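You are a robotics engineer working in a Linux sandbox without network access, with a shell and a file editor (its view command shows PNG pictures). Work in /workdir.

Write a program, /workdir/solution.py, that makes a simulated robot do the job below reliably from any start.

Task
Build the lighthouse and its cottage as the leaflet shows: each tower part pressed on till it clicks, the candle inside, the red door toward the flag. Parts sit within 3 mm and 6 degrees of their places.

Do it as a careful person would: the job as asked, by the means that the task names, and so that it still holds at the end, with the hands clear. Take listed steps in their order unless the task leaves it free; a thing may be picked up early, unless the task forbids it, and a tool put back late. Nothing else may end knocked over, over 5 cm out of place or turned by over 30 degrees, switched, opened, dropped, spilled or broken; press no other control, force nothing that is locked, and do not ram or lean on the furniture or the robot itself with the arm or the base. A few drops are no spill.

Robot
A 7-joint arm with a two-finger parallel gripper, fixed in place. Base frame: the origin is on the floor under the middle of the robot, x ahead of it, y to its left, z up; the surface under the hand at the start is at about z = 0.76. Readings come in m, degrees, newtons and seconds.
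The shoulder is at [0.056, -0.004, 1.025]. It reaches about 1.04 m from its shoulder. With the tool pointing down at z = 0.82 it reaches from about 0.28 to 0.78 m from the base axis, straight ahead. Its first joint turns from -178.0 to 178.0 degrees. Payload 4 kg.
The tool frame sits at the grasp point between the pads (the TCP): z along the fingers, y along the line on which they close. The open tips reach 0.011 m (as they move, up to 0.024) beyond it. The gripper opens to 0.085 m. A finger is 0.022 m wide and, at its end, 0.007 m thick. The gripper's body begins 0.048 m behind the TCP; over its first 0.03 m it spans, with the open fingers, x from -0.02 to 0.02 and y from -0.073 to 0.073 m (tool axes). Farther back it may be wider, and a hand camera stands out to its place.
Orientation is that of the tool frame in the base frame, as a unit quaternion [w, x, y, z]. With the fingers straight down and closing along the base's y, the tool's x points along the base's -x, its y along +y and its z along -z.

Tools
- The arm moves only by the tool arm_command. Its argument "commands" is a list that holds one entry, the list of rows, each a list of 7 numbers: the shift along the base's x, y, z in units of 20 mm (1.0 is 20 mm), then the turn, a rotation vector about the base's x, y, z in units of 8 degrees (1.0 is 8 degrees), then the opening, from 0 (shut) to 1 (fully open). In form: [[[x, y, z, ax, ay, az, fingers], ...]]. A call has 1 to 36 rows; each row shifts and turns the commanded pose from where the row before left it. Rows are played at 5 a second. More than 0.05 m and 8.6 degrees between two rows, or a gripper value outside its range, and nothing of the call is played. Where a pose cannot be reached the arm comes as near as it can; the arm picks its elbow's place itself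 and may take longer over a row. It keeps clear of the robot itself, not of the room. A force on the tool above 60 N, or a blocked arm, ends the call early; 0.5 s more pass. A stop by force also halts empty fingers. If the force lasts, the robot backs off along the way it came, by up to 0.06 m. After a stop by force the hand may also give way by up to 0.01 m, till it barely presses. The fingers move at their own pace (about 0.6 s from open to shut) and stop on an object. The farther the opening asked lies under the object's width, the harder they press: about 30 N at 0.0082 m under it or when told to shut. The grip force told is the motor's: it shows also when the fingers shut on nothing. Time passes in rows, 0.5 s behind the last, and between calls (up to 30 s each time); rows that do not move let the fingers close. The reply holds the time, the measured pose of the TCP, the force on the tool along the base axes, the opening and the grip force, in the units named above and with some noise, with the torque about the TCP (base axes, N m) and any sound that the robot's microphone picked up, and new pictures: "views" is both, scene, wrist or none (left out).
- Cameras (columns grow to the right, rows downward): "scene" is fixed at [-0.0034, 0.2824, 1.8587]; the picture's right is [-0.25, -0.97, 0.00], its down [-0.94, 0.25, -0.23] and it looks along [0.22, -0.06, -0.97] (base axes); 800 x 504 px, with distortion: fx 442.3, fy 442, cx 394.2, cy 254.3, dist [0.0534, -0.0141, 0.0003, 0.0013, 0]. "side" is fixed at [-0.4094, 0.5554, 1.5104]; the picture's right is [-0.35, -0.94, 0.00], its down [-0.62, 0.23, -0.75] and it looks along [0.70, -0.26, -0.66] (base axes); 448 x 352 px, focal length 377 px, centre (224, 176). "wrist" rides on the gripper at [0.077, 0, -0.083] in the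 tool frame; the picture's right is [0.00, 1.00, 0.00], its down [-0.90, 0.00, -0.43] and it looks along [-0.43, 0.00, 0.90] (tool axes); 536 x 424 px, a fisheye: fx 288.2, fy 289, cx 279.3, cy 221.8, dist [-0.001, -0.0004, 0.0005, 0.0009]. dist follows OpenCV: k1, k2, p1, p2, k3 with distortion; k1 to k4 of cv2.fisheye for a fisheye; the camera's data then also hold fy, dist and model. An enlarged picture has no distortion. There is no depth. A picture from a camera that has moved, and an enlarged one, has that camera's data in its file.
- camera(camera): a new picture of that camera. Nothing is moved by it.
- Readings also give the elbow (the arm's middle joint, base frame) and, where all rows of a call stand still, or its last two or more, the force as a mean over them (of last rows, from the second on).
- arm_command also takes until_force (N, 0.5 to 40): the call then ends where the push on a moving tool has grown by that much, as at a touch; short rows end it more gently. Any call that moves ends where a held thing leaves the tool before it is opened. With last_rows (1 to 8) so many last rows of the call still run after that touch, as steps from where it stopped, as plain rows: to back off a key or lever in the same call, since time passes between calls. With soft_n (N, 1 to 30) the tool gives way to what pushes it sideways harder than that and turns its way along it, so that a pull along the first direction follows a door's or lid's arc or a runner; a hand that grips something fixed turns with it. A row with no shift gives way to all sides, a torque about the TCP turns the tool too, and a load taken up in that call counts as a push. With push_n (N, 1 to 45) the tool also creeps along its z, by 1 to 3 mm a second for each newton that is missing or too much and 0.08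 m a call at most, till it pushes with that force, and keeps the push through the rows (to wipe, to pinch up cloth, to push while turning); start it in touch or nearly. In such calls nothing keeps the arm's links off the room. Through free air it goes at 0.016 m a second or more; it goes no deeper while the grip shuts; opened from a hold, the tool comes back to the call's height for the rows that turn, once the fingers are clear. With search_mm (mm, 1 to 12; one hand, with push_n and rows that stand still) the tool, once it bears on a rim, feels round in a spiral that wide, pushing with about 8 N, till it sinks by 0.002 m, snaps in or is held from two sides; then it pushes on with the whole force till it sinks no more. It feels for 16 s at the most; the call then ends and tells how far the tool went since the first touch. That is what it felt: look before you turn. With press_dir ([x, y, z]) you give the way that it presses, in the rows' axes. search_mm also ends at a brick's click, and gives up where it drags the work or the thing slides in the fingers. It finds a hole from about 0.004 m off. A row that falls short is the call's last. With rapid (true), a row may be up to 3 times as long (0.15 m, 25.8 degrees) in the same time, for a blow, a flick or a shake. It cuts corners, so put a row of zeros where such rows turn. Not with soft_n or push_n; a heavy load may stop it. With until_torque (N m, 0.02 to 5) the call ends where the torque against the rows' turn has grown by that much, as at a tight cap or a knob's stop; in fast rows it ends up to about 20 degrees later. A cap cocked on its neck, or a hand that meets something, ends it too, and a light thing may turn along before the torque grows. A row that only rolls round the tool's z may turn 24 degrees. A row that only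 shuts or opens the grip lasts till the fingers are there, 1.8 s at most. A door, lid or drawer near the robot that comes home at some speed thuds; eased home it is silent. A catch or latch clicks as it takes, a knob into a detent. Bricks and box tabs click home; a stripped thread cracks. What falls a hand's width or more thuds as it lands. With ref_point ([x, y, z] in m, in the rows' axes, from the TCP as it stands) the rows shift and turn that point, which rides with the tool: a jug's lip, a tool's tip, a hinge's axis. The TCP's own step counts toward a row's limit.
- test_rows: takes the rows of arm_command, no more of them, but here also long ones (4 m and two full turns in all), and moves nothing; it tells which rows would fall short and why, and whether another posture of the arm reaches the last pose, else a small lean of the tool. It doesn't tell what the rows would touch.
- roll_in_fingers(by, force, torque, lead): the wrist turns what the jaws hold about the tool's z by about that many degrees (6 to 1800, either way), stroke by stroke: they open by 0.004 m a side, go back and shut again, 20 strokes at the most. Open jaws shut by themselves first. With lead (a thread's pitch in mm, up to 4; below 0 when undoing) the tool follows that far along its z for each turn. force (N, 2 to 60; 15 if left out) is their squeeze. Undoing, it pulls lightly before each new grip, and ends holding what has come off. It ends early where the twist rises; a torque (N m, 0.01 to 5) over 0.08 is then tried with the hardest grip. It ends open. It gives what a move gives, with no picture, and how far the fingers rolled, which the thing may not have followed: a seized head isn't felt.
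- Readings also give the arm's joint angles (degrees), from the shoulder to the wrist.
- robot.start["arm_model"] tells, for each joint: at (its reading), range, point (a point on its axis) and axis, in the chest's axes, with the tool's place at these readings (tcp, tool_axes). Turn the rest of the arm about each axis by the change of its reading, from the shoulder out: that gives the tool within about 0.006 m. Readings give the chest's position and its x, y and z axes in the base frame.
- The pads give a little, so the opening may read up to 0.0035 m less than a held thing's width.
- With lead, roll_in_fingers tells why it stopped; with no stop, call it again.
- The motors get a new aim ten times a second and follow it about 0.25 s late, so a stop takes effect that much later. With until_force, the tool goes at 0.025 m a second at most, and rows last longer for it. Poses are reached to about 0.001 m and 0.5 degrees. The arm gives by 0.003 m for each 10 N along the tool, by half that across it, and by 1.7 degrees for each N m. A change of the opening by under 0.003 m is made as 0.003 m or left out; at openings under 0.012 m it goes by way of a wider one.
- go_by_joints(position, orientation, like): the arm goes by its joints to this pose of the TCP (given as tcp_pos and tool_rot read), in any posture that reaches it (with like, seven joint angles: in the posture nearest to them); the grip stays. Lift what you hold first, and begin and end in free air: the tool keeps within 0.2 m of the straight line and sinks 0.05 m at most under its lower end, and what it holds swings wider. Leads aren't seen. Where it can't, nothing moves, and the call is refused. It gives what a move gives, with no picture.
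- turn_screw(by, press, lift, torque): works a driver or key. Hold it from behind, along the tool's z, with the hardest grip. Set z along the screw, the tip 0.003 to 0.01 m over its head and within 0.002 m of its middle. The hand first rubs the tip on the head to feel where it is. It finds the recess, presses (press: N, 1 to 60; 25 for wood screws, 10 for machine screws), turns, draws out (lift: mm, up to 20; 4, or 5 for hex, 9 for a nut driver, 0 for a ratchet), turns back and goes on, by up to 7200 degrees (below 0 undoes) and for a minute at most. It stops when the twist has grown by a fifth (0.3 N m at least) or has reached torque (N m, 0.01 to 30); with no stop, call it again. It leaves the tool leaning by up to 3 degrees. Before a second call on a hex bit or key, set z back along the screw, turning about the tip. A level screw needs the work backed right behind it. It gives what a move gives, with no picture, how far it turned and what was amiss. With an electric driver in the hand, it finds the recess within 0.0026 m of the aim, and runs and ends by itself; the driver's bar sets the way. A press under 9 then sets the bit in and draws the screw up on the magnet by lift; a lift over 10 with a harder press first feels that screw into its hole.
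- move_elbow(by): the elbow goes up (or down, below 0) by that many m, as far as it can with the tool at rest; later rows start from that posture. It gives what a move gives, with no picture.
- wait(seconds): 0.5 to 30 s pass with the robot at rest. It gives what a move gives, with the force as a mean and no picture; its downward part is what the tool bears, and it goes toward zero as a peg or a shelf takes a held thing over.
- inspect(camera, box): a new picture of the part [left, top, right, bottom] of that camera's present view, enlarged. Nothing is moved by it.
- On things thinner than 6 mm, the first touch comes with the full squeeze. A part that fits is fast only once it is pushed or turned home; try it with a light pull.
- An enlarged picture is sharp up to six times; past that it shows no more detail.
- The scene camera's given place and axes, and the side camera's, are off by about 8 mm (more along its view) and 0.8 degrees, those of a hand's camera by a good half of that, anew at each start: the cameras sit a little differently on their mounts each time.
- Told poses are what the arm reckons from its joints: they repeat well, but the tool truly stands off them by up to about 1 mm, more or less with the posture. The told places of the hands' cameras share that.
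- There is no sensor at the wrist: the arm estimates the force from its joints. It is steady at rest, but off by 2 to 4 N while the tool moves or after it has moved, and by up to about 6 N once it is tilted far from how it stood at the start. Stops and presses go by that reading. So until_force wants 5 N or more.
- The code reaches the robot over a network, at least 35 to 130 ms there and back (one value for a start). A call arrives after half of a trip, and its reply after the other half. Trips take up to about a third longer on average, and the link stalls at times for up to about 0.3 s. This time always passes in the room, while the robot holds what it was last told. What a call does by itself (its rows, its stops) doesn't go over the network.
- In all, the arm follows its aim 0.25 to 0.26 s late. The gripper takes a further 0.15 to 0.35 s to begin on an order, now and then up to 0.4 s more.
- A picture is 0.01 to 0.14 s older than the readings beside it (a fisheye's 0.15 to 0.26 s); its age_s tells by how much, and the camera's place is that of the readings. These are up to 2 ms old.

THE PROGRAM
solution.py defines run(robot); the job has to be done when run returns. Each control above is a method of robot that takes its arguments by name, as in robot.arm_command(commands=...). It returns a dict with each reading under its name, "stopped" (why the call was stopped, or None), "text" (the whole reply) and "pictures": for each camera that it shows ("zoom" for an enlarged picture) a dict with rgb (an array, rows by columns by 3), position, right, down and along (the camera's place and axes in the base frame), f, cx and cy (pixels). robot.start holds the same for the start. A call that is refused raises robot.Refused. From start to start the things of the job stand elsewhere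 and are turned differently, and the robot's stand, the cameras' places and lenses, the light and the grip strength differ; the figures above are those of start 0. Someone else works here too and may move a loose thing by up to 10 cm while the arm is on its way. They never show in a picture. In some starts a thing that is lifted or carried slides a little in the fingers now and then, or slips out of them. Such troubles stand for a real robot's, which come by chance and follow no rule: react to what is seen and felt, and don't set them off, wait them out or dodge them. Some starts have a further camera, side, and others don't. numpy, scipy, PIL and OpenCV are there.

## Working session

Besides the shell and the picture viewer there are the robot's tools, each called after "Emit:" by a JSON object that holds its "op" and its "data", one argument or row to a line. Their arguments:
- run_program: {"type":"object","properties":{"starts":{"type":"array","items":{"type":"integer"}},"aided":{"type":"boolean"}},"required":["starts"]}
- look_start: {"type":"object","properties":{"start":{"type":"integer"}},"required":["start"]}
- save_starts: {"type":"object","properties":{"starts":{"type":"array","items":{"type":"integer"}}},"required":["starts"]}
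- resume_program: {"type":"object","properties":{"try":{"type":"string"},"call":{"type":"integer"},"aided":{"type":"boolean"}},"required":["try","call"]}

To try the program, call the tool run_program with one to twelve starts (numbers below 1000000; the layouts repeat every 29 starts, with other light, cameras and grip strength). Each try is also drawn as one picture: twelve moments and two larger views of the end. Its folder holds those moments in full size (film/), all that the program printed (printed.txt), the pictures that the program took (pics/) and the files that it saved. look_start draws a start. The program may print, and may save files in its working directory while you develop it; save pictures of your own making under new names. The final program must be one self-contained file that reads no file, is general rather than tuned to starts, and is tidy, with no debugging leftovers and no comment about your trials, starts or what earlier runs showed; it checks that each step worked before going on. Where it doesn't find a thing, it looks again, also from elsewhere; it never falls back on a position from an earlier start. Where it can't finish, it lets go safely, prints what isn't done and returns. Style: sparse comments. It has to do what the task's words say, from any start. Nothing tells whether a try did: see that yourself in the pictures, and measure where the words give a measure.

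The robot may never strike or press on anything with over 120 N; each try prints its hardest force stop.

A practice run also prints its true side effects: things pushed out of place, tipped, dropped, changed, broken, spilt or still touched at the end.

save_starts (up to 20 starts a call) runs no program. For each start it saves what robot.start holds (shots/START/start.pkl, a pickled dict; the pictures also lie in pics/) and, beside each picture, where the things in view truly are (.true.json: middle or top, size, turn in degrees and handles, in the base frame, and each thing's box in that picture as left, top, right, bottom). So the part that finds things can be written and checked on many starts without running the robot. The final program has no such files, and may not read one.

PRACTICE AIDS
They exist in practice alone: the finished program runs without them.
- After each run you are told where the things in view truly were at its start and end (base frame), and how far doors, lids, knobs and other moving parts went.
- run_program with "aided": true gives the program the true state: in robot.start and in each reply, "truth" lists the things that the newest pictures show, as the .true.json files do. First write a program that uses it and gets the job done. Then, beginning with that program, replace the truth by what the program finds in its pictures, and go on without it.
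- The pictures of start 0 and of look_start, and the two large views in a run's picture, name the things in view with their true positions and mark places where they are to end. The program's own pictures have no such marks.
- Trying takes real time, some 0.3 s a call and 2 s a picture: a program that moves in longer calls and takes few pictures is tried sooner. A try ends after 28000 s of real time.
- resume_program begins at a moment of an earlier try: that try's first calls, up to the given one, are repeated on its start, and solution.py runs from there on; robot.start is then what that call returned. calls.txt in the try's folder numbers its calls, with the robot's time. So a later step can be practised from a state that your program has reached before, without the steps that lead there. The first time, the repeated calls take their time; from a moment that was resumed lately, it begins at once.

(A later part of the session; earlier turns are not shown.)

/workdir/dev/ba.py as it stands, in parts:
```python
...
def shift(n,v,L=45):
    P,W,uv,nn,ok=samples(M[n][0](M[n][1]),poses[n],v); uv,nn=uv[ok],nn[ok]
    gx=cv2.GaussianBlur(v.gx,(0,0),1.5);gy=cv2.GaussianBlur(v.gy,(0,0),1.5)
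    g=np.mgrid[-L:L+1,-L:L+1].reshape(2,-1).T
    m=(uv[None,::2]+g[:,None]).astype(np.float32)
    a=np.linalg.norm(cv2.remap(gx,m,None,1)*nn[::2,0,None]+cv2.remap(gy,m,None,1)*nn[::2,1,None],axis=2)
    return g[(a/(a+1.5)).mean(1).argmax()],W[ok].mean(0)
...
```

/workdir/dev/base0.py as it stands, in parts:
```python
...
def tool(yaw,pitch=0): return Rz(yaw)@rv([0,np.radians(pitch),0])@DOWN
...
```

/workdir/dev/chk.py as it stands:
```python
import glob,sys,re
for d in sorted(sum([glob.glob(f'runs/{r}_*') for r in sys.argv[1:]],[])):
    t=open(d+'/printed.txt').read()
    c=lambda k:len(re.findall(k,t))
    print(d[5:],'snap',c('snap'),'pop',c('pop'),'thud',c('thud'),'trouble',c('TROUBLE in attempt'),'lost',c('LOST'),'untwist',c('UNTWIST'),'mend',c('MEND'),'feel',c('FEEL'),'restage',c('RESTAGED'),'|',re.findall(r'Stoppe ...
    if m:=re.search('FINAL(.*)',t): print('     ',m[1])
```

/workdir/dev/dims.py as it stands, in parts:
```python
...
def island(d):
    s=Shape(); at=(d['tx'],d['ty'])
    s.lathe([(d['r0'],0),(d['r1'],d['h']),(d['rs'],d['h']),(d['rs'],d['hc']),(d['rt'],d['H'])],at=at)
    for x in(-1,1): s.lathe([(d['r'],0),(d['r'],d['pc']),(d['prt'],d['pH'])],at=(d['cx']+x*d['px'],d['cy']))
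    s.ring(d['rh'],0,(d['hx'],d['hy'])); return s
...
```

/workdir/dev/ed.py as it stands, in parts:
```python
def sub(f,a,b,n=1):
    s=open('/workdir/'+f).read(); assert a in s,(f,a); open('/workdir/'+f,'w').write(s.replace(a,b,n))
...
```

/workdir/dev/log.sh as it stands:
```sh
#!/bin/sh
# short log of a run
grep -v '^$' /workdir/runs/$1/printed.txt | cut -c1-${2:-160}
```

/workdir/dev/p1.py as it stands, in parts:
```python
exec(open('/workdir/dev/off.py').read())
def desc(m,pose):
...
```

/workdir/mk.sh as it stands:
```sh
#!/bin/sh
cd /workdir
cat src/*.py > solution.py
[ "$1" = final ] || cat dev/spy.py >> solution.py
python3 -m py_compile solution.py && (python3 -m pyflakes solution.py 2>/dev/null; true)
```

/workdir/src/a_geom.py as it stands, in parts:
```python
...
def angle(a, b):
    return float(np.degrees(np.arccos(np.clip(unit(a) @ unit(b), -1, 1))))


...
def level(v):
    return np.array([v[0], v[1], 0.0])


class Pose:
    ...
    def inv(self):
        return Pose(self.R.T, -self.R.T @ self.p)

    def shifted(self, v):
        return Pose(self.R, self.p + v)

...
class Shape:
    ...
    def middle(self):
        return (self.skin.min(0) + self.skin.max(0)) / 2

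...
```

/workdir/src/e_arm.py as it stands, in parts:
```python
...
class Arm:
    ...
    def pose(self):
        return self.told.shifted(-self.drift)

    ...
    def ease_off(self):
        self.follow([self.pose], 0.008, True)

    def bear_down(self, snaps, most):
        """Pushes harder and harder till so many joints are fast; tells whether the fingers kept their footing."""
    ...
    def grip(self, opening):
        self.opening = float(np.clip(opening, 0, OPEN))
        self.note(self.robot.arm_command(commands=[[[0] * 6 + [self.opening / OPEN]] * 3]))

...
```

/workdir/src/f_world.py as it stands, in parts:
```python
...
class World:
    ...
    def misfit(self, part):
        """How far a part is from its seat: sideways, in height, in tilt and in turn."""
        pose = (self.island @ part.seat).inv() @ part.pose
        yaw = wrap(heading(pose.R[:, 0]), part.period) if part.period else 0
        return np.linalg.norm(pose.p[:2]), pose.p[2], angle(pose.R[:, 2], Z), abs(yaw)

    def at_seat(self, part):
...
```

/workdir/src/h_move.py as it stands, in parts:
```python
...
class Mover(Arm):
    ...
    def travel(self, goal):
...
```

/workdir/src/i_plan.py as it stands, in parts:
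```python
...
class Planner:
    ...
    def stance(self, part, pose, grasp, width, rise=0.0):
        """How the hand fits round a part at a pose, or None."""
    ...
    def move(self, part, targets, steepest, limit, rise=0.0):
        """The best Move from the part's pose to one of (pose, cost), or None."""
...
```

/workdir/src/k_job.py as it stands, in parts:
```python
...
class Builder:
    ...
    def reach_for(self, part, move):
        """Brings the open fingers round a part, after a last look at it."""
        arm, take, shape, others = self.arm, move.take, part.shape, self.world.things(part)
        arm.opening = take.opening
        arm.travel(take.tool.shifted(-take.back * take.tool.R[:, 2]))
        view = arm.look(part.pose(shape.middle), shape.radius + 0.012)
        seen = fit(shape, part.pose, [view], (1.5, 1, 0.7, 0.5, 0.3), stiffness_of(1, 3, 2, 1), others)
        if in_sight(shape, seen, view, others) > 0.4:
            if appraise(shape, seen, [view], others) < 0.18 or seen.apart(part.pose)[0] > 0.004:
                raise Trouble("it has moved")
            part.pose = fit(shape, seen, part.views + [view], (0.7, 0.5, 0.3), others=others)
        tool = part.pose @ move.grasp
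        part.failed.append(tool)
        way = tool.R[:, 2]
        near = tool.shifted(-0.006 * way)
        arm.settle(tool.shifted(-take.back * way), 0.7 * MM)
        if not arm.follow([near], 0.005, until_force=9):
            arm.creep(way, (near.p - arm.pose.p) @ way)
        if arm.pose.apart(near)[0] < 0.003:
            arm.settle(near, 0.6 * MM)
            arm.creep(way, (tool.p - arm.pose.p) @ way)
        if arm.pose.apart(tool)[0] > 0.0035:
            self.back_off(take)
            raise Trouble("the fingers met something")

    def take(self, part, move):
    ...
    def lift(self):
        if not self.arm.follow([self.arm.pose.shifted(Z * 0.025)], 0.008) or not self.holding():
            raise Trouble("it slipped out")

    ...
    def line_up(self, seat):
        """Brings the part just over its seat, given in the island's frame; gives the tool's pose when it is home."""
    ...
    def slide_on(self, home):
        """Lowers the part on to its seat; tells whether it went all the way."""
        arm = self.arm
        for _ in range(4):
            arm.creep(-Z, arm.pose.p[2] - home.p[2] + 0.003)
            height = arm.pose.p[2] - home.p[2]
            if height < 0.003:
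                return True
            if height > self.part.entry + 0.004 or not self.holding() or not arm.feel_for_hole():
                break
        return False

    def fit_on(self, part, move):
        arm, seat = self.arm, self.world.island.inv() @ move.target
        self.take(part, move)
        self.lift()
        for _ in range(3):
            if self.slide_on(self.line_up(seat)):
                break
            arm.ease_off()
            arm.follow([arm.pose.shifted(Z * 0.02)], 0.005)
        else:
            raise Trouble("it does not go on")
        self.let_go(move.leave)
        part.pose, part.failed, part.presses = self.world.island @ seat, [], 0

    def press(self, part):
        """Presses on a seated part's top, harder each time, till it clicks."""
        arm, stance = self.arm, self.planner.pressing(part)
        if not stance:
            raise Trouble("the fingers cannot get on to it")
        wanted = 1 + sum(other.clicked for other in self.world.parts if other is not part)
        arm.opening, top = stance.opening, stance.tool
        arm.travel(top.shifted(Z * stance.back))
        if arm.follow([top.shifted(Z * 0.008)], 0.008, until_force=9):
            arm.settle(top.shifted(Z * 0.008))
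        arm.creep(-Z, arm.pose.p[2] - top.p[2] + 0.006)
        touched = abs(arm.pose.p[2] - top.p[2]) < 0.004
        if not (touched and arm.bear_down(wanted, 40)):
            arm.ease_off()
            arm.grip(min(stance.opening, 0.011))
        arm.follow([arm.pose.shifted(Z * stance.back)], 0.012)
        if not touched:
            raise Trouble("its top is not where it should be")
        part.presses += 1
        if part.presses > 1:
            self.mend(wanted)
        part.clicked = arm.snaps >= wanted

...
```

```bash
cd /workdir && rm -rf src_bak4 && cp -r src src_bak4 && cat dev/ed.py && cat > /tmp/e.py <<'EOF'
import sys; sys.path.insert(0,'/workdir/dev')
from ed import *
sub('k_job', """        arm.opening = take.opening
        arm.travel(take.tool.shifted(-take.back * take.tool.R[:, 2]))
""", """        part.failed.append(take.tool)
        arm.opening = take.opening
        arm.travel(take.tool.shifted(-take.back * take.tool.R[:, 2]))
""")
sub('k_job', """        tool = part.pose @ move.grasp
        part.failed.append(tool)
""", """        tool = part.pose @ move.grasp
""")
sub('k_job', "            if height < 0.003:\n", "            if height < 0.43 * self.part.entry:\n")
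sub('k_job', """        arm, seat = self.arm, self.world.island.inv() @ move.target
        self.take(part, move)
        self.lift()
        for _ in range(3):
            if self.slide_on(self.line_up(seat)):
""", """        \"\"\"Carries a part to its seat. A slanted view misjudges distance, so later tries aim nearer and farther.\"\"\"
        arm, seat = self.arm, self.world.island.inv() @ move.target
        slant = level(move.leave.tool.R[:, 2]) @ self.world.island.R
        self.take(part, move)
        self.lift()
        for beyond in (0, -0.002, 0.002):
            if self.slide_on(self.line_up(seat.shifted(slant * beyond))):
""")
sub('k_job', """        if not (touched and arm.bear_down(wanted, 40)):
            arm.ease_off()
            arm.grip(min(stance.opening, 0.011))
""", """        if not touched:
            arm.ease_off()
        if not (touched and arm.bear_down(wanted, 40)):
            arm.grip(min(stance.opening, 0.011))
""")
sub('f_world', """        return np.linalg.norm(pose.p[:2]), pose.p[2], angle(pose.R[:, 2], Z), abs(yaw)
""", """        shift = pose.p + (pose.R[:, 2] - Z) * part.shape.middle[2]
        return np.linalg.norm(shift[:2]), shift[2], angle(pose.R[:, 2], Z), abs(yaw)
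""")
EOF
python3 /tmp/e.py && ./mk.sh && dev/log.sh 034_start61 170 | grep -n "roll -83" | head -3; dev/log.sh 034_start67 170 | awk '($1>=78 && $1<=130) || ($1>=268 && $1<=305)'; dev/log.sh 034_start68 170 | awk '($1>=505 && $1<=600)'
```

```text
def sub(f,a,b,n=1):
    s=open('/workdir/'+f).read(); assert a in s,(f,a); open('/workdir/'+f,'w').write(s.replace(a,b,n))
def between(f,a,b,new):
    s=open('/workdir/'+f).read(); i=s.index(a); j=s.index(b,i) if b else len(s); open('/workdir/'+f,'w').write(s[:i]+new+s[j:])
  82  144  confirm flag True d[0.7 0.2 0.3] tilt 90.1/90 yaw 119/119.0 0.50
  82  144  to_seat NONE 0.1s
  82  144  to_board w6 pitch 120 tip [ 0. -1. 66.] | tilt 30 roll 23 op 24 c0.38 | tilt 30 roll -88 op 24 c0.06 | 3.67 0.4s
  82  144  move w6 pitch 120 tip [ 0. -1. 66.] | tilt 30 roll 23 op 24 c0.38 | tilt 30 roll -88 op 24 c0.06 | 3.67
  91  157   MET at [ 1.9 -3.1  1.3] F [-3.1  3.2  2.2]
  92  159 TROUBLE in attempt : the fingers met something
  92  159 == flag
  98  167  confirm flag True d[0.5 0.1 0.2] tilt 90.1/90 yaw 119/119.0 0.49
  98  167  to_seat NONE 0.0s
  98  167  to_board w6 pitch 120 tip [ 0. -1. 66.] | tilt 30 roll 23 op 24 c0.39 | tilt 30 roll -88 op 24 c0.06 | 4.88 0.3s
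  98  167  move w6 pitch 120 tip [ 0. -1. 66.] | tilt 30 roll 23 op 24 c0.39 | tilt 30 roll -88 op 24 c0.06 | 4.88
 107  180  reach d[ 0.9 -0.  -0.2] tilt 90.1/90 yaw 119/119.0 tool err [-0.2  0.2  1.7] F [-3.5 -0.9  2.2] q [ -1.  74. -14.  34.   1.  46.  29.]
 108  182  took gap 5.9
 112  190  grasp change [-1.1 -0.1 -0.1] [ 0.2 -0.1 -0.2] 0.64 d[ 0.4 -0.6 -0.9] tilt 90.3/90 yaw 60/60.0
 118  198    creep [ 0.7  0.7 -1.5] 0.2 F [0.2 1.1 2.9]
 121  202  RESTAGED flag
 121  202 == flag
 127  212  confirm flag True d[-0.3 -1.5  0.9] tilt 90.5/90 yaw 60/60.0 0.58
 127  212  to_seat w13 pitch 45 tip [-0.  0. 27.] | tilt 45 roll 92 op 31 c0.18 | tilt 45 roll 81 op 31 c0.01 | 4.01 2.5s
 127  212  move w13 pitch 45 tip [-0.  0. 27.] | tilt 45 roll 92 op 31 c0.18 | tilt 45 roll 81 op 31 c0.01 | 4.01
 269  422    creep [ 0.3  0.2 -1.3] 0.4 F [-3.3 -1.1  7.1]
 270  424    stop: None heard: snap F [-1.2, 1.8, 18.3] gap 0.0
 270  424    push 20 [ 0.3  0.2 -1.3] -> [ 0.   0.3 -2.5] 0.5 F [-1.2  1.8 18.3] gap 0.0
 272  426  press True 1
 272  426 == large red storey
 278  435  confirm large red storey True d[ 0.9 -2.1  1.1] tilt 0.1/0 yaw -0/63.0 0.57
 278  435  to_seat w52 pitch 0 tip [ 0.  0. 10.] | tilt 0 roll -3 op 70 c0.00 | tilt 0 roll 5 op 70 c0.00 | 0.42 0.1s
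 283  443   MET at [ 0.5 -1.7  3.5] F [ 0.1 -1.3 -1. ]
 284  445 TROUBLE in attempt : the fingers met something
 284  445 == large red storey
 290  452  confirm large red storey True d[ 0.2 -2.   1.1] tilt 0.1/0 yaw -0/63.0 0.60
 290  452  to_seat w52 pitch 0 tip [ 0.  0. 10.] | tilt 0 roll 27 op 70 c0.00 | tilt 0 roll 5 op 70 c0.00 | 0.46 0.0s
 298  465  reach d[ 0.3 -1.9  1. ] tilt 0.1/0 yaw -0/63.0 tool err [0.2 0.9 0.4] F [-0.7  0.8 -0.8] q [ 67.  61. -39.  64.  36.  66.   0.]
 299  467  took gap 52.1
 303  474  island True [-1.1  0.5 -0.1] -0.1 0.77
 304  474  grasp change [ 0.1 -0.2 -0. ] [-0.1  0.2  0. ] 0.63 d[ 0.3 -0.4  1. ] tilt 0.3/0 yaw -70/-7.0
 507  762    creep [-0.1 -0.1 -0.4] 0.4 F [-1.4 -0.6  7. ]
 508  764    push 20 [-0.1 -0.1 -0.4] -> [-0.5 -0.7 -0.8] 0.8 F [-0.1  2.2 16.8] gap 0.0
 509  765    stop: None heard: snap F [2.6, 2.8, 22.1] gap 0.0
 509  765    push 25 [-0.5 -0.7 -0.8] -> [-0.3 -0.4 -1.6] 0.5 F [ 2.6  2.8 22.1] gap 0.0
 511  768  press True 3
 511  768 == small red storey
 517  777  confirm small red storey True d[-0.2  1.   0.4] tilt 0.2/0 yaw -0/-46.0 0.57
 517  777  to_seat w44 pitch 0 tip [ 0.  0. 10.] | tilt 0 roll -3 op 62 c0.00 | tilt 0 roll 2 op 62 c0.00 | 0.41 0.1s
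 525  789  reach d[-0.1  0.9  0.7] tilt 0.4/0 yaw -0/-46.0 tool err [-0.1  0.2 -0.3] F [-1.   1.6 -0.4] q [ 62.  57. -15.  63.  15.  62. -17.]
 526  791  took gap 44.5
 527  793 TROUBLE in attempt : it slipped out
 532  799    creep [ 1.3  0.7 24.8] 0.2 F [-2.5 -2.8 17.9]
 535  803 == small red storey
 538  807  island True [ 0.  -0.1  0.2] -0.5 0.66
 544  814  LOST small red storey
 544  814  confirm small red storey False NO POSE 
 550  823  scan [291.5 578.  768.5] ['small red storey']
 556  833  confirm small red storey True d[0.  1.2 1.1] tilt 0.1/0 yaw 0/-48.0 0.61
 556  833  to_seat w44 pitch 0 tip [ 0.  0. 10.] | tilt 0 roll 27 op 62 c0.00 | tilt 0 roll 2 op 62 c0.00 | 0.45 0.0s
 561  843  reach d[0.2 1.2 0.9] tilt 0.1/0 yaw 0/-48.0 tool err [-0.3  0.2  0.1] F [-1.6 -0.2  1.6] q [ 55.  59. -29.  63.  28.  64.   6.]
 562  846  took gap 44.5
 566  851  island True [-0.4  0.1  0.5] -0.4 0.74
 567  851  grasp change [ 0.1  0.1 -0.2] [-0.5  0.1 -0. ] 0.58 d[-0.1  1.   0.8] tilt 0.8/1 yaw -43/-92.0
 570  854  grasp change [-0.1 -0.   5.5] [ 0.5  0.  -0. ] 0.61 d[0.  0.7 0.1] tilt 0.2/0 yaw -43/-94.0
 573  857  lined up [-0.2 -0.2 11. ] 0.4 F [-2.4  1.4  1. ]
 575  861    creep [0.5 0.2 1.8] 0.4 F [-1.6  0.7  5.6]
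 575  861  slid True [0.5 0.2 1.8] F [-1.6  0.7  5.6]
 578  865 == small red storey
 584  873   refit True [ 0.2 -0.2  0.4] -0.6
 584  873  confirm small red storey True d[-0.1  1.5  0.7] tilt 0.2/0 yaw -43/-94.0 0.61 seat [0.4 1.9 0.2 0. ]
 584  873  pressing tilt 0 roll 0 c0.01
 593  887    creep [ 0.4  0.4 -0.6] 0.2 F [-2.7  1.4  7.8]
 594  889    push 20 [ 0.4  0.4 -0.6] -> [ 0.4  0.3 -0.9] 0.4 F [-1.8  1.7 18.7] gap 0.0
 595  890    stop: None heard: snap F [-0.5, 2.6, 21.1] gap 0.0
 595  890    push 25 [ 0.4  0.3 -0.9] -> [-0.  -0.2 -1.8] 0.4 F [-0.5  2.6 21.1] gap 0.0
 597  893  press True 4
 597  893 == galleryTraceback (most recent call last):
  File "/tmp/e.py", line 3, in <module>
    sub('k_job', """        arm.opening = take.opening
    ~~~^^^^^^^^^^^^^^^^^^^^^^^^^^^^^^^^^^^^^^^^^^^^^^^
            arm.travel(take.tool.shifted(-take.back * take.tool.R[:, 2]))
            ^^^^^^^^^^^^^^^^^^^^^^^^^^^^^^^^^^^^^^^^^^^^^^^^^^^^^^^^^^^^^
    ...<2 lines>...
            arm.travel(take.tool.shifted(-take.back * take.tool.R[:, 2]))
            ^^^^^^^^^^^^^^^^^^^^^^^^^^^^^^^^^^^^^^^^^^^^^^^^^^^^^^^^^^^^^
    """)
    ^^^^
  File "/workdir/dev/ed.py", line 2, in sub
    s=open('/workdir/'+f).read(); assert a in s,(f,a); open('/workdir/'+f,'w').write(s.replace(a,b,n))
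      ~~~~^^^^^^^^^^^^^^^
FileNotFoundError: [Errno 2] No such file or directory: '/workdir/k_job'
```

```bash
cd /workdir && sed -i "s/sub('k_job'/sub('src\/k_job.py'/; s/sub('f_world'/sub('src\/f_world.py'/" /tmp/e.py && python3 /tmp/e.py && ./mk.sh && diff -r src_bak4 src
```

```text
diff -r src_bak4/f_world.py src/f_world.py
42c42,43
<         return np.linalg.norm(pose.p[:2]), pose.p[2], angle(pose.R[:, 2], Z), abs(yaw)
---
>         shift = pose.p + (pose.R[:, 2] - Z) * part.shape.middle[2]
>         return np.linalg.norm(shift[:2]), shift[2], angle(pose.R[:, 2], Z), abs(yaw)
diff -r src_bak4/k_job.py src/k_job.py
27a28
>         part.failed.append(take.tool)
37d37
<         part.failed.append(tool)
147c147
<             if height < 0.003:
---
>             if height < 0.43 * self.part.entry:
153a154
>         """Carries a part to its seat. A slanted view misjudges distance, so later tries aim nearer and farther."""
154a156
>         slant = level(move.leave.tool.R[:, 2]) @ self.world.island.R
157,158c159,160
<         for _ in range(3):
<             if self.slide_on(self.line_up(seat)):
---
>         for beyond in (0, -0.002, 0.002):
>             if self.slide_on(self.line_up(seat.shifted(slant * beyond))):
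179c181
<         if not (touched and arm.bear_down(wanted, 40)):
---
>         if not touched:
180a183
>         if not (touched and arm.bear_down(wanted, 40)):
```

Emit:
{"op": "run_program", "data": {
  "starts": [58,59,60,62,63,66,70,73,75,76,90,74],
  "aided": true
}}

```text
start 58: the program ran to its end; ended at 897 s after 582 calls; force stops 0; side effects: none; picture: runs/035_start58/film.png
truly, at the start (base frame, m): rocky island middle [0.407, 0.308, 0.78], turned -50.0 degrees; battery candle middle [0.672, 0.184, 0.785], turned 149.0 degrees; white cottage middle [0.725, 0.123, 0.787], turned 138.0 degrees; blue cottage roof middle [0.629, -0.065, 0.782], turned 73.0 degrees; yellow flag pole middle [0.625, 0.124, 0.773], turned -46.0 degrees; large white storey middle [0.283, 0.545, 0.788], turned -46.0 degrees; large red storey middle [0.043, 0.581, 0.788], turned 36.0 degrees; small white storey middle [0.118, 0.691, 0.786], turned 85.0 degrees; small red storey middle [0.144, 0.446, 0.788], turned 69.0 degrees; blue gallery middle [0.188, 0.557, 0.781], turned -46.0 degrees; clear lantern middle [0.584, 0.168, 0.788], turned -144.0 degrees; red dome middle [0.571, 0.047, 0.788], turned 141.0 degrees; tower board middle [0.188, 0.557, 0.764], turned -46.0 degrees
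truly, at the end (base frame, m): rocky island middle [0.407, 0.308, 0.78], turned -50.0 degrees; battery candle middle [0.384, 0.352, 0.957], turned -156.0 degrees; white cottage middle [0.443, 0.275, 0.808], turned -49.0 degrees; blue cottage roof middle [0.443, 0.275, 0.833], turned 131.0 degrees; yellow flag pole middle [0.39, 0.25, 0.822], turned -50.0 degrees; large white storey middle [0.385, 0.352, 0.814], turned -50.0 degrees; large red storey middle [0.385, 0.352, 0.846], turned -14.0 degrees; small white storey middle [0.385, 0.352, 0.878], turned 41.0 degrees; small red storey middle [0.385, 0.352, 0.91], turned 35.0 degrees; blue gallery middle [0.385, 0.352, 0.935], turned -81.0 degrees; clear lantern middle [0.385, 0.352, 0.96], turned -119.0 degrees; red dome middle [0.385, 0.352, 0.99], turned -178.0 degrees; cottage board middle [0.635, 0.092, 0.775], turned -45.0 degrees; lighthouse leaflet middle [0.594, 0.495, 0.893], turned -45.0 degrees; tower board middle [0.188, 0.557, 0.764], turned -46.0 degrees

start 59: the program ran to its end; ended at 925 s after 586 calls; force stops 0; side effects: none; picture: runs/035_start59/film.png
truly, at the start (base frame, m): rocky island middle [0.479, 0.396, 0.78], turned -37.0 degrees; battery candle middle [0.66, 0.108, 0.785], turned 155.0 degrees; white cottage middle [0.689, 0.198, 0.787], turned -149.0 degrees; blue cottage roof middle [0.724, 0.036, 0.782], turned 50.0 degrees; yellow flag pole middle [0.791, 0.105, 0.77], turned 72.0 degrees; large white storey middle [0.351, 0.623, 0.788], turned -43.0 degrees; large red storey middle [0.198, 0.643, 0.788], turned 170.0 degrees; small white storey middle [0.161, 0.722, 0.788], turned -149.0 degrees; small red storey middle [0.298, 0.467,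 0.787], turned -80.0 degrees; blue gallery middle [0.175, 0.529, 0.779], turned -133.0 degrees; clear lantern middle [0.717, 0.287, 0.788], turned 13.0 degrees; red dome middle [0.587, 0.12, 0.788], turned -135.0 degrees; tower board middle [0.255, 0.631, 0.764], turned -43.0 degrees
truly, at the end (base frame, m): rocky island middle [0.479, 0.396, 0.78], turned -37.0 degrees; battery candle middle [0.447, 0.435, 0.957], turned 178.0 degrees; white cottage middle [0.521, 0.372, 0.808], turned -38.0 degrees; blue cottage roof middle [0.521, 0.372, 0.833], turned 142.0 degrees; yellow flag pole middle [0.475, 0.337, 0.822], turned -37.0 degrees; large white storey middle [0.447, 0.435, 0.814], turned -37.0 degrees; large red storey middle [0.447, 0.435, 0.846], turned 134.0 degrees; small white storey middle [0.447, 0.435, 0.878], turned 143.0 degrees; small red storey middle [0.447, 0.435, 0.91], turned -177.0 degrees; blue gallery middle [0.447, 0.435, 0.935], turned -140.0 degrees; clear lantern middle [0.447, 0.435, 0.96], turned 39.0 degrees; red dome middle [0.447, 0.435, 0.99], turned -112.0 degrees; cottage board middle [0.691, 0.175, 0.775], turned -45.0 degrees; lighthouse leaflet middle [0.664, 0.566, 0.893], turned -45.0 degrees; tower board middle [0.255, 0.631, 0.764], turned -43.0 degrees

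start 60: the program ran to its end; ended at 848 s after 568 calls; force stops 0; side effects: none; picture: runs/035_start60/film.png
truly, at the start (base frame, m): rocky island middle [0.373, 0.472, 0.78], turned -45.0 degrees; battery candle middle [0.425, 0.252, 0.785], turned -173.0 degrees; white cottage middle [0.556, 0.271, 0.787], turned 146.0 degrees; blue cottage roof middle [0.64, 0.078, 0.779], turned 42.0 degrees; yellow flag pole middle [0.663, 0.16, 0.773], turned -138.0 degrees; large white storey middle [0.229, 0.631, 0.788], turned -50.0 degrees; large red storey middle [0.167, 0.532, 0.788], turned -135.0 degrees; small white storey middle [0.101, 0.723, 0.788], turned -102.0 degrees; small red storey middle [0.095, 0.591, 0.788], turned -149.0 degrees; blue gallery middle [0.135, 0.65, 0.781], turned -50.0 degrees; clear lantern middle [0.562, 0.372, 0.788], turned -72.0 degrees; red dome middle [0.666, 0.236, 0.788], turned -53.0 degrees; cottage board middle [0.578, 0.221, 0.775], turned -47.0 degrees; lighthouse leaflet middle [0.558, 0.601, 0.893], turned -45.0 degrees
truly, at the end (base frame, m): rocky island middle [0.373, 0.472, 0.78], turned -45.0 degrees; battery candle middle [0.348, 0.515, 0.957], turned -143.0 degrees; white cottage middle [0.412, 0.442, 0.808], turned -45.0 degrees; blue cottage roof middle [0.412, 0.442, 0.833], turned 135.0 degrees; yellow flag pole middle [0.361, 0.414, 0.822], turned -45.0 degrees; large white storey middle [0.348, 0.515, 0.814], turned -46.0 degrees; large red storey middle [0.348, 0.515, 0.846], turned -145.0 degrees; small white storey middle [0.348, 0.515, 0.878], turned -135.0 degrees; small red storey middle [0.348, 0.515, 0.91], turned -162.0 degrees; blue gallery middle [0.348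, 0.515, 0.935], turned -65.0 degrees; clear lantern middle [0.348, 0.515, 0.96], turned -42.0 degrees; red dome middle [0.348, 0.515, 0.99], turned 37.0 degrees; lighthouse leaflet middle [0.558, 0.601, 0.893], turned -45.0 degrees; cottage board middle [0.578, 0.221, 0.775], turned -47.0 degrees; tower board middle [0.135, 0.65, 0.764], turned -50.0 degrees

start 62: the program ran to its end; ended at 947 s after 608 calls; force stops 0; side effects: none; picture: runs/035_start62/film.png
truly, at the start (base frame, m): rocky island middle [0.468, 0.393, 0.78], turned -23.0 degrees; battery candle middle [0.647, 0.204, 0.785], turned 131.0 degrees; white cottage middle [0.774, 0.146, 0.787], turned 75.0 degrees; blue cottage roof middle [0.693, 0.043, 0.782], turned -88.0 degrees; yellow flag pole middle [0.615, 0.17, 0.773], turned -149.0 degrees; large white storey middle [0.328, 0.567, 0.788], turned 77.0 degrees; large red storey middle [0.073, 0.64, 0.786], turned 87.0 degrees; small white storey middle [0.207, 0.751, 0.788], turned -131.0 degrees; small red storey middle [0.242, 0.464, 0.788], turned 7.0 degrees; blue gallery middle [0.245, 0.626, 0.781], turned -47.0 degrees; clear lantern middle [0.7, 0.24, 0.788], turned 52.0 degrees; red dome middle [0.607, 0.074, 0.786], turned -142.0 degrees; cottage board middle [0.707, 0.156, 0.775], turned -49.0 degrees; lighthouse leaflet middle [0.664, 0.566, 0.893], turned -45.0 degrees
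truly, at the end (base frame, m): rocky island middle [0.468, 0.393, 0.78], turned -23.0 degrees; battery candle middle [0.429, 0.423, 0.957], turned 168.0 degrees; white cottage middle [0.516, 0.38, 0.808], turned -23.0 degrees; blue cottage roof middle [0.516, 0.38, 0.833], turned -23.0 degrees; yellow flag pole middle [0.478, 0.334, 0.822], turned -25.0 degrees; large white storey middle [0.429, 0.423, 0.814], turned 67.0 degrees; large red storey middle [0.429, 0.423, 0.846], turned 124.0 degrees; small white storey middle [0.429, 0.423, 0.878], turned 159.0 degrees; small red storey middle [0.429, 0.423, 0.91], turned -1.0 degrees; blue gallery middle [0.429, 0.423, 0.935], turned -70.0 degrees; clear lantern middle [0.429, 0.423, 0.96], turned 93.0 degrees; red dome middle [0.429, 0.423, 0.99], turned -120.0 degrees; lighthouse leaflet middle [0.664, 0.566, 0.893], turned -45.0 degrees; cottage board middle [0.707, 0.156, 0.775], turned -49.0 degrees; tower board middle [0.245, 0.626, 0.764], turned -47.0 degrees

start 63: the program ran to its end; ended at 946 s after 633 calls; force stops 0; side effects: none; picture: runs/035_start63/film.png
truly, at the start (base frame, m): rocky island middle [0.422, 0.428, 0.78], turned -44.0 degrees; battery candle middle [0.6, 0.164, 0.785], turned -63.0 degrees; white cottage middle [0.703, 0.277, 0.787], turned -128.0 degrees; blue cottage roof middle [0.717, 0.111, 0.782], turned -49.0 degrees; yellow flag pole middle [0.689, 0.339, 0.772], turned 149.0 degrees; large white storey middle [0.181, 0.583, 0.788], turned 116.0 degrees; large red storey middle [0.129, 0.712, 0.788], turned 91.0 degrees; small white storey middle [0.088, 0.636, 0.788], turned 130.0 degrees; small red storey middle [0.3, 0.545, 0.786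], turned 59.0 degrees; blue gallery middle [0.217, 0.667, 0.781], turned -44.0 degrees; clear lantern middle [0.594, 0.308, 0.788], turned -80.0 degrees; red dome middle [0.638, 0.047, 0.786], turned -40.0 degrees; tower board middle [0.217, 0.667, 0.764], turned -44.0 degrees; lighthouse leaflet middle [0.629, 0.601, 0.893], turned -45.0 degrees
truly, at the end (base frame, m): rocky island middle [0.422, 0.428, 0.78], turned -44.0 degrees; battery candle middle [0.395, 0.471, 0.957], turned -33.0 degrees; white cottage middle [0.461, 0.399, 0.808], turned -44.0 degrees; blue cottage roof middle [0.461, 0.399, 0.833], turned -45.0 degrees; yellow flag pole middle [0.41, 0.37, 0.822], turned -45.0 degrees; large white storey middle [0.396, 0.471, 0.814], turned 135.0 degrees; large red storey middle [0.396, 0.471, 0.846], turned 62.0 degrees; small white storey middle [0.396, 0.471, 0.878], turned 136.0 degrees; small red storey middle [0.396, 0.471, 0.91], turned -2.0 degrees; blue gallery middle [0.396, 0.471, 0.935], turned -73.0 degrees; clear lantern middle [0.396, 0.471, 0.96], turned -61.0 degrees; red dome middle [0.396, 0.471, 0.99], turned -33.0 degrees; lighthouse leaflet middle [0.629, 0.601, 0.893], turned -45.0 degrees; cottage board middle [0.67, 0.194, 0.775], turned -42.0 degrees; tower board middle [0.217, 0.667, 0.764], turned -44.0 degrees

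start 66: the program ran to its end; ended at 931 s after 613 calls; force stops 0; side effects: none; picture: runs/035_start66/film.png
truly, at the start (base frame, m): rocky island middle [0.369, 0.513, 0.78], turned -47.0 degrees; battery candle middle [0.613, 0.242, 0.785], turned -54.0 degrees; white cottage middle [0.553, 0.432, 0.787], turned -65.0 degrees; blue cottage roof middle [0.643, 0.165, 0.781], turned -104.0 degrees; yellow flag pole middle [0.629, 0.362, 0.77], turned 92.0 degrees; large white storey middle [0.26, 0.709, 0.788], turned -42.0 degrees; large red storey middle [0.016, 0.717, 0.788], turned -65.0 degrees; small white storey middle [0.161, 0.783, 0.788], turned 101.0 degrees; small red storey middle [0.208, 0.612, 0.788], turned 124.0 degrees; blue gallery middle [0.116, 0.656, 0.781], turned 122.0 degrees; clear lantern middle [0.533, 0.314, 0.788], turned 36.0 degrees; red dome middle [0.502, 0.206, 0.788], turned 1.0 degrees; cottage board middle [0.561, 0.283, 0.775], turned -49.0 degrees
truly, at the end (base frame, m): rocky island middle [0.368, 0.513, 0.78], turned -47.0 degrees; battery candle middle [0.345, 0.557, 0.957], turned -7.0 degrees; white cottage middle [0.406, 0.481, 0.808], turned -47.0 degrees; blue cottage roof middle [0.405, 0.481, 0.833], turned -48.0 degrees; yellow flag pole middle [0.354, 0.456, 0.822], turned -46.0 degrees; large white storey middle [0.345, 0.557, 0.813], turned -47.0 degrees; large red storey middle [0.345, 0.557, 0.846], turned -100.0 degrees; small white storey middle [0.345, 0.557, 0.878], turned 42.0 degrees; small red storey middle [0.345, 0.557, 0.91], turned 106.0 degrees; blue gallery middle [0.345, 0.557, 0.935], turned 105.0 degrees; clear lantern middle [0.345, 0.557, 0.959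], turned 92.0 degrees; red dome middle [0.345, 0.557, 0.99], turned 43.0 degrees; cottage board middle [0.561, 0.283, 0.775], turned -49.0 degrees; lighthouse leaflet middle [0.558, 0.672, 0.893], turned -45.0 degrees; tower board middle [0.164, 0.715, 0.764], turned -42.0 degrees

start 70: the program ran to its end; ended at 839 s after 538 calls; force stops 0; side effects: none; picture: runs/035_start70/film.png
truly, at the start (base frame, m): rocky island middle [0.492, 0.431, 0.78], turned -42.0 degrees; battery candle middle [0.673, 0.165, 0.785], turned -44.0 degrees; white cottage middle [0.721, 0.07, 0.787], turned 126.0 degrees; blue cottage roof middle [0.586, 0.138, 0.782], turned 89.0 degrees; yellow flag pole middle [0.66, 0.198, 0.773], turned -104.0 degrees; large white storey middle [0.248, 0.635, 0.788], turned 147.0 degrees; large red storey middle [0.182, 0.534, 0.788], turned 35.0 degrees; small white storey middle [0.218, 0.721, 0.788], turned 38.0 degrees; small red storey middle [0.272, 0.483, 0.788], turned 53.0 degrees; blue gallery middle [0.098, 0.622, 0.781], turned 44.0 degrees; clear lantern middle [0.671, 0.309, 0.788], turned 42.0 degrees; red dome middle [0.589, 0.261, 0.786], turned 133.0 degrees; tower board middle [0.257, 0.611, 0.764], turned -50.0 degrees
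truly, at the end (base frame, m): rocky island middle [0.492, 0.431, 0.78], turned -42.0 degrees; battery candle middle [0.465, 0.472, 0.957], turned -11.0 degrees; white cottage middle [0.532, 0.403, 0.808], turned -42.0 degrees; blue cottage roof middle [0.532, 0.403, 0.833], turned 138.0 degrees; yellow flag pole middle [0.482, 0.373, 0.822], turned -42.0 degrees; large white storey middle [0.464, 0.473, 0.813], turned 138.0 degrees; large red storey middle [0.464, 0.473, 0.845], turned 8.0 degrees; small white storey middle [0.464, 0.473, 0.878], turned 46.0 degrees; small red storey middle [0.464, 0.473, 0.91], turned 41.0 degrees; blue gallery middle [0.464, 0.473, 0.935], turned 11.0 degrees; clear lantern middle [0.464, 0.473, 0.959], turned 62.0 degrees; red dome middle [0.464, 0.473, 0.989], turned -134.0 degrees; lighthouse leaflet middle [0.664, 0.565, 0.893], turned -45.0 degrees; cottage board middle [0.698, 0.164, 0.775], turned -45.0 degrees; tower board middle [0.257, 0.611, 0.764], turned -50.0 degrees

start 73: the program ran to its end; ended at 880 s after 593 calls; force stops 0; side effects: none; picture: runs/035_start73/film.png
truly, at the start (base frame, m): rocky island middle [0.463, 0.439, 0.78], turned -38.0 degrees; battery candle middle [0.667, 0.254, 0.785], turned 140.0 degrees; white cottage middle [0.719, 0.09, 0.787], turned -37.0 degrees; blue cottage roof middle [0.758, 0.15, 0.782], turned 117.0 degrees; yellow flag pole middle [0.785, 0.232, 0.773], turned -22.0 degrees; large white storey middle [0.366, 0.617, 0.788], turned -101.0 degrees; large red storey middle [0.132, 0.714, 0.788], turned 77.0 degrees; small white storey middle [0.191, 0.577, 0.786], turned -87.0 degrees; small red storey middle [0.257, 0.523, 0.786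], turned -111.0 degrees; blue gallery middle [0.259, 0.662, 0.781], turned -79.0 degrees; clear lantern middle [0.624, 0.296, 0.788], turned -150.0 degrees; red dome middle [0.631, 0.149, 0.788], turned -8.0 degrees
truly, at the end (base frame, m): rocky island middle [0.463, 0.439, 0.78], turned -38.0 degrees; battery candle middle [0.433, 0.478, 0.957], turned 177.0 degrees; white cottage middle [0.506, 0.413, 0.808], turned -38.0 degrees; blue cottage roof middle [0.506, 0.412, 0.833], turned 142.0 degrees; yellow flag pole middle [0.458, 0.379, 0.822], turned -37.0 degrees; large white storey middle [0.433, 0.478, 0.814], turned -128.0 degrees; large red storey middle [0.433, 0.478, 0.846], turned 54.0 degrees; small white storey middle [0.433, 0.478, 0.878], turned -127.0 degrees; small red storey middle [0.433, 0.478, 0.91], turned -107.0 degrees; blue gallery middle [0.433, 0.478, 0.935], turned -103.0 degrees; clear lantern middle [0.433, 0.478, 0.959], turned -129.0 degrees; red dome middle [0.433, 0.478, 0.99], turned 29.0 degrees; cottage board middle [0.687, 0.231, 0.775], turned -46.0 degrees; lighthouse leaflet middle [0.664, 0.636, 0.893], turned -45.0 degrees; tower board middle [0.26, 0.694, 0.764], turned -42.0 degrees

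start 75: the program ran to its end; ended at 830 s after 541 calls; force stops 0; side effects: none; picture: runs/035_start75/film.png
truly, at the start (base frame, m): rocky island middle [0.424, 0.445, 0.78], turned -128.0 degrees; battery candle middle [0.703, 0.327, 0.785], turned 72.0 degrees; white cottage middle [0.628, 0.245, 0.787], turned -134.0 degrees; blue cottage roof middle [0.582, 0.1, 0.78], turned 110.0 degrees; yellow flag pole middle [0.716, 0.147, 0.772], turned -62.0 degrees; large white storey middle [0.284, 0.67, 0.788], turned -44.0 degrees; large red storey middle [0.04, 0.667, 0.788], turned 141.0 degrees; small white storey middle [0.145, 0.571, 0.788], turned 64.0 degrees; small red storey middle [0.252, 0.611, 0.788], turned 135.0 degrees; blue gallery middle [0.188, 0.678, 0.781], turned -44.0 degrees; clear lantern middle [0.508, 0.307, 0.788], turned 26.0 degrees; red dome middle [0.515, 0.162, 0.785], turned 119.0 degrees
truly, at the end (base frame, m): rocky island middle [0.424, 0.445, 0.78], turned -128.0 degrees; battery candle middle [0.463, 0.475, 0.957], turned 96.0 degrees; white cottage middle [0.399, 0.403, 0.808], turned -128.0 degrees; blue cottage roof middle [0.4, 0.403, 0.833], turned 52.0 degrees; yellow flag pole middle [0.365, 0.45, 0.822], turned -128.0 degrees; large white storey middle [0.463, 0.476, 0.813], turned -37.0 degrees; large red storey middle [0.463, 0.475, 0.845], turned 104.0 degrees; small white storey middle [0.463, 0.475, 0.878], turned 50.0 degrees; small red storey middle [0.463, 0.475, 0.91], turned 113.0 degrees; blue gallery middle [0.463, 0.475, 0.935], turned -66.0 degrees; clear lantern middle [0.463, 0.475, 0.959], turned 48.0 degrees; red dome middle [0.463, 0.475, 0.989], turned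 156.0 degrees; cottage board middle [0.619, 0.247, 0.775], turned -45.0 degrees; lighthouse leaflet middle [0.594, 0.636, 0.893], turned -45.0 degrees; tower board middle [0.188, 0.678, 0.764], turned -44.0 degrees

start 76: the program ran to its end; ended at 845 s after 534 calls; force stops 0; side effects: none; picture: runs/035_start76/film.png
truly, at the start (base frame, m): rocky island middle [0.468, 0.413, 0.78], turned -42.0 degrees; battery candle middle [0.626, 0.177, 0.785], turned 87.0 degrees; white cottage middle [0.751, 0.255, 0.787], turned -137.0 degrees; blue cottage roof middle [0.68, 0.208, 0.782], turned 126.0 degrees; yellow flag pole middle [0.651, 0.075, 0.772], turned -55.0 degrees; large white storey middle [0.242, 0.453, 0.786], turned -30.0 degrees; large red storey middle [0.238, 0.591, 0.788], turned 115.0 degrees; small white storey middle [0.195, 0.747, 0.788], turned 93.0 degrees; small red storey middle [0.145, 0.545, 0.785], turned 138.0 degrees; blue gallery middle [0.336, 0.559, 0.781], turned -179.0 degrees; clear lantern middle [0.692, 0.301, 0.788], turned 3.0 degrees; red dome middle [0.599, 0.115, 0.788], turned 63.0 degrees; cottage board middle [0.691, 0.175, 0.775], turned -45.0 degrees
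truly, at the end (base frame, m): rocky island middle [0.468, 0.413, 0.78], turned -42.0 degrees; battery candle middle [0.44, 0.454, 0.957], turned 120.0 degrees; white cottage middle [0.509, 0.385, 0.808], turned -42.0 degrees; blue cottage roof middle [0.509, 0.385, 0.833], turned 138.0 degrees; yellow flag pole middle [0.459, 0.354, 0.822], turned -41.0 degrees; large white storey middle [0.44, 0.454, 0.814], turned -41.0 degrees; large red storey middle [0.44, 0.454, 0.846], turned 88.0 degrees; small white storey middle [0.44, 0.454, 0.878], turned 48.0 degrees; small red storey middle [0.44, 0.454, 0.91], turned 140.0 degrees; blue gallery middle [0.44, 0.454, 0.935], turned 169.0 degrees; clear lantern middle [0.44, 0.454, 0.96], turned 23.0 degrees; red dome middle [0.44, 0.454, 0.99], turned 95.0 degrees; lighthouse leaflet middle [0.664, 0.566, 0.893], turned -45.0 degrees; cottage board middle [0.691, 0.175, 0.775], turned -45.0 degrees; tower board middle [0.254, 0.625, 0.764], turned -43.0 degrees

start 90: the program ran to its end; ended at 836 s after 567 calls; force stops 0; side effects: none; picture: runs/035_start90/film.png
truly, at the start (base frame, m): rocky island middle [0.484, 0.365, 0.78], turned 48.0 degrees; battery candle middle [0.72, 0.292, 0.785], turned -4.0 degrees; white cottage middle [0.75, 0.169, 0.787], turned -10.0 degrees; blue cottage roof middle [0.716, 0.009, 0.782], turned 163.0 degrees; yellow flag pole middle [0.84, 0.027, 0.764], turned 174.0 degrees; large white storey middle [0.34, 0.561, 0.788], turned -102.0 degrees; large red storey middle [0.185, 0.524, 0.788], turned -112.0 degrees; small white storey middle [0.365, 0.46, 0.786], turned -131.0 degrees; small red storey middle [0.113, 0.57, 0.786], turned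 151.0 degrees; blue gallery middle [0.266, 0.643, 0.781], turned -13.0 degrees; clear lantern middle [0.534, 0.147, 0.784], turned -12.0 degrees; red dome middle [0.662, 0.248, 0.788], turned 56.0 degrees; tower board middle [0.285, 0.594, 0.764], turned -41.0 degrees
truly, at the end (base frame, m): rocky island middle [0.484, 0.365, 0.78], turned 48.0 degrees; battery candle middle [0.444, 0.337, 0.957], turned 14.0 degrees; white cottage middle [0.512, 0.406, 0.808], turned 48.0 degrees; blue cottage roof middle [0.512, 0.405, 0.833], turned 48.0 degrees; yellow flag pole middle [0.543, 0.357, 0.822], turned 49.0 degrees; large white storey middle [0.443, 0.337, 0.814], turned -132.0 degrees; large red storey middle [0.443, 0.337, 0.846], turned -153.0 degrees; small white storey middle [0.443, 0.337, 0.878], turned 139.0 degrees; small red storey middle [0.443, 0.337, 0.91], turned 130.0 degrees; blue gallery middle [0.443, 0.337, 0.935], turned -53.0 degrees; clear lantern middle [0.443, 0.337, 0.96], turned 9.0 degrees; red dome middle [0.443, 0.337, 0.99], turned 75.0 degrees; lighthouse leaflet middle [0.7, 0.53, 0.893], turned -45.0 degrees; cottage board middle [0.726, 0.14, 0.775], turned -45.0 degrees; tower board middle [0.285, 0.594, 0.764], turned -41.0 degrees

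start 74: the program ran to its end; ended at 838 s after 564 calls; force stops 0; side effects: none; picture: runs/035_start74/film.png
truly, at the start (base frame, m): rocky island middle [0.367, 0.469, 0.78], turned -49.0 degrees; battery candle middle [0.614, 0.246, 0.785], turned 17.0 degrees; white cottage middle [0.502, 0.225, 0.787], turned -140.0 degrees; blue cottage roof middle [0.484, 0.315, 0.78], turned 35.0 degrees; yellow flag pole middle [0.787, 0.231, 0.764], turned 134.0 degrees; large white storey middle [0.271, 0.658, 0.788], turned -50.0 degrees; large red storey middle [0.012, 0.705, 0.785], turned -68.0 degrees; small white storey middle [0.098, 0.603, 0.786], turned -155.0 degrees; small red storey middle [0.212, 0.59, 0.788], turned 96.0 degrees; blue gallery middle [0.185, 0.7, 0.781], turned -46.0 degrees; clear lantern middle [0.7, 0.123, 0.786], turned 145.0 degrees; red dome middle [0.59, 0.177, 0.788], turned -73.0 degrees
truly, at the end (base frame, m): rocky island middle [0.364, 0.466, 0.78], turned -51.0 degrees; battery candle middle [0.343, 0.51, 0.957], turned 56.0 degrees; white cottage middle [0.399, 0.432, 0.808], turned -51.0 degrees; blue cottage roof middle [0.399, 0.432, 0.833], turned 129.0 degrees; yellow flag pole middle [0.345, 0.409, 0.822], turned -52.0 degrees; large white storey middle [0.342, 0.511, 0.814], turned -51.0 degrees; large red storey middle [0.343, 0.511, 0.846], turned -42.0 degrees; small white storey middle [0.343, 0.511, 0.878], turned -141.0 degrees; small red storey middle [0.343, 0.511, 0.91], turned 75.0 degrees; blue gallery middle [0.343, 0.511, 0.935], turned -67.0 degrees; clear lantern middle [0.343, 0.511, 0.959], turned -114.0 degrees; red dome middle [0.343, 0.511, 0.989], turned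 -35.0 degrees; cottage board middle [0.62, 0.246, 0.775], turned -45.0 degrees; lighthouse leaflet middle [0.594, 0.636, 0.893], turned -45.0 degrees; tower board middle [0.185, 0.7, 0.764], turned -46.0 degrees
```

```bash
cd /workdir; python3 dev/chk.py 035; for r in runs/035_*; do grep -H -E "TROUBLE|pop|thud|LOST|Not in|not heard|Stopped|Traceback" $r/printed.txt | cut -c1-170; done
```

```text
035_start58 snap 7 pop 0 thud 0 trouble 1 lost 1 untwist 3 mend 0 feel 0 restage 0 | []
       cot 1/-0/0/1 fla 2/-1/0/0 roo 1/0/0/1 lws 2/0/0/0 lrs 2/0/0/0 sws 2/0/0/1 srs 2/0/0/0 gal 2/1/0/0 can 2/0/0/0 lan 2/1/0/0 dom 2/-0/0/0
035_start59 snap 7 pop 0 thud 0 trouble 0 lost 0 untwist 2 mend 0 feel 0 restage 1 | []
       cot 1/-0/0/-1 fla 1/-1/0/0 roo 1/0/0/-1 lws 1/0/0/0 lrs 1/0/0/0 sws 1/0/0/0 srs 1/0/0/0 gal 1/1/0/0 can 1/0/0/0 lan 1/1/0/0 dom 1/-0/0/0
035_start60 snap 7 pop 0 thud 0 trouble 0 lost 0 untwist 2 mend 0 feel 0 restage 1 | []
       cot 1/-0/0/0 fla 1/-1/0/0 roo 1/0/0/0 lws 1/0/0/-1 lrs 1/0/0/0 sws 1/0/0/0 srs 1/0/0/0 gal 1/1/0/0 can 1/0/0/0 lan 1/1/0/0 dom 1/-0/0/0
035_start62 snap 7 pop 0 thud 0 trouble 0 lost 0 untwist 2 mend 0 feel 1 restage 0 | []
       cot 1/-0/0/0 fla 1/-1/0/-2 roo 1/0/0/0 lws 2/0/0/0 lrs 2/0/0/0 sws 2/0/0/2 srs 2/0/0/0 gal 2/1/0/0 can 2/0/0/0 lan 2/1/0/0 dom 2/-0/0/0
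035_start63 snap 7 pop 0 thud 1 trouble 2 lost 2 untwist 2 mend 0 feel 0 restage 0 | []
       cot 1/-0/0/0 fla 1/-1/0/-1 roo 1/0/0/-1 lws 1/0/0/-1 lrs 1/0/0/0 sws 1/0/0/0 srs 1/0/0/0 gal 1/1/0/0 can 1/0/0/0 lan 1/1/0/0 dom 1/-0/0/0
035_start66 snap 8 pop 1 thud 0 trouble 0 lost 1 untwist 3 mend 0 feel 1 restage 1 | []
       cot 2/-0/0/0 fla 1/-1/0/1 roo 2/0/0/-1 lws 2/-1/0/0 lrs 2/0/0/0 sws 2/0/0/-1 srs 2/0/0/0 gal 2/1/0/0 can 2/0/0/0 lan 2/-0/0/0 dom 2/-0/0/0
035_start70 snap 9 pop 2 thud 0 trouble 0 lost 0 untwist 1 mend 0 feel 0 restage 0 | []
       cot 1/-0/0/0 fla 0/-1/0/0 roo 1/0/0/0 lws 1/-1/0/0 lrs 1/-1/0/0 sws 1/0/0/-2 srs 1/0/0/0 gal 1/1/0/0 can 2/0/0/0 lan 1/-0/0/0 dom 1/-1/0/0
035_start73 snap 8 pop 1 thud 0 trouble 0 lost 0 untwist 2 mend 0 feel 2 restage 1 | []
       cot 2/-0/0/0 fla 2/-1/0/1 roo 3/0/0/0 lws 2/0/0/0 lrs 2/0/0/0 sws 2/0/0/1 srs 2/0/0/0 gal 2/1/0/0 can 2/0/0/0 lan 2/-0/0/0 dom 2/-0/0/0
035_start74 snap 10 pop 3 thud 0 trouble 0 lost 0 untwist 2 mend 0 feel 2 restage 1 | []
       cot 1/-0/0/0 fla 1/-1/0/-1 roo 1/0/0/0 lws 2/0/0/0 lrs 1/0/0/0 sws 1/0/0/0 srs 1/0/0/0 gal 1/1/0/0 can 2/0/0/0 lan 1/-0/0/0 dom 1/-1/0/0
035_start75 snap 8 pop 1 thud 0 trouble 0 lost 0 untwist 4 mend 0 feel 1 restage 0 | []
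       cot 1/-0/0/0 fla 1/-1/0/0 roo 0/0/0/0 lws 1/-1/0/1 lrs 2/-1/0/0 sws 2/0/0/-2 srs 2/0/0/0 gal 2/1/0/0 can 2/0/0/0 lan 2/-0/0/0 dom 2/-1/0/0
035_start76 snap 7 pop 0 thud 0 trouble 0 lost 0 untwist 2 mend 0 feel 0 restage 0 | []
       cot 1/-0/0/0 fla 1/-1/0/1 roo 1/0/0/0 lws 2/0/0/1 lrs 2/0/0/0 sws 2/0/0/0 srs 2/0/0/0 gal 2/1/0/0 can 2/0/0/0 lan 2/1/0/0 dom 2/-0/0/0
035_start90 snap 7 pop 0 thud 0 trouble 0 lost 0 untwist 1 mend 0 feel 0 restage 1 | []
       cot 1/-0/0/0 fla 2/-1/0/1 roo 1/0/0/0 lws 2/0/0/0 lrs 2/0/0/0 sws 2/0/0/1 srs 2/0/0/0 gal 2/1/0/0 can 3/0/0/0 lan 2/1/0/0 dom 2/-0/0/0
runs/035_start58/printed.txt: 417  655 TROUBLE in attempt : it has moved
runs/035_start58/printed.txt: 423  663  LOST candle
runs/035_start63/printed.txt:  91  152 TROUBLE in travel : the arm was stopped on its way
runs/035_start63/printed.txt:  91  152 TROUBLE in attempt : the arm was stopped on its way
runs/035_start63/printed.txt: 104  169  LOST flag
runs/035_start63/printed.txt: 315  485    stop: row 8: the held thing left the tool heard: thud F [1.7, 0.1, 1.0] gap 0.0292
runs/035_start63/printed.txt: 315  485 TROUBLE in travel : the arm was stopped on its way
runs/035_start63/printed.txt: 315  485 TROUBLE in attempt : the arm was stopped on its way
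runs/035_start63/printed.txt: 328  501  LOST small white storey
runs/035_start66/printed.txt: 494  757  LOST lantern
runs/035_start66/printed.txt: 548  836    stop: None heard: pop F [2.6, -0.3, 15.2] gap 0.0328
runs/035_start70/printed.txt: 476  743    stop: None heard: snap, pop, pop F [2.7, -3.0, 19.0] gap 0.0324
runs/035_start73/printed.txt: 527  784    stop: None heard: snap, pop F [-1.9, 1.0, 18.5] gap 0.0236
runs/035_start74/printed.txt: 479  713    stop: None heard: pop, pop, pop F [-0.6, 1.8, 5.4] gap 0.0406
runs/035_start75/printed.txt: 468  717    stop: None heard: pop F [-1.5, -0.8, 2.8] gap 0.0417
```

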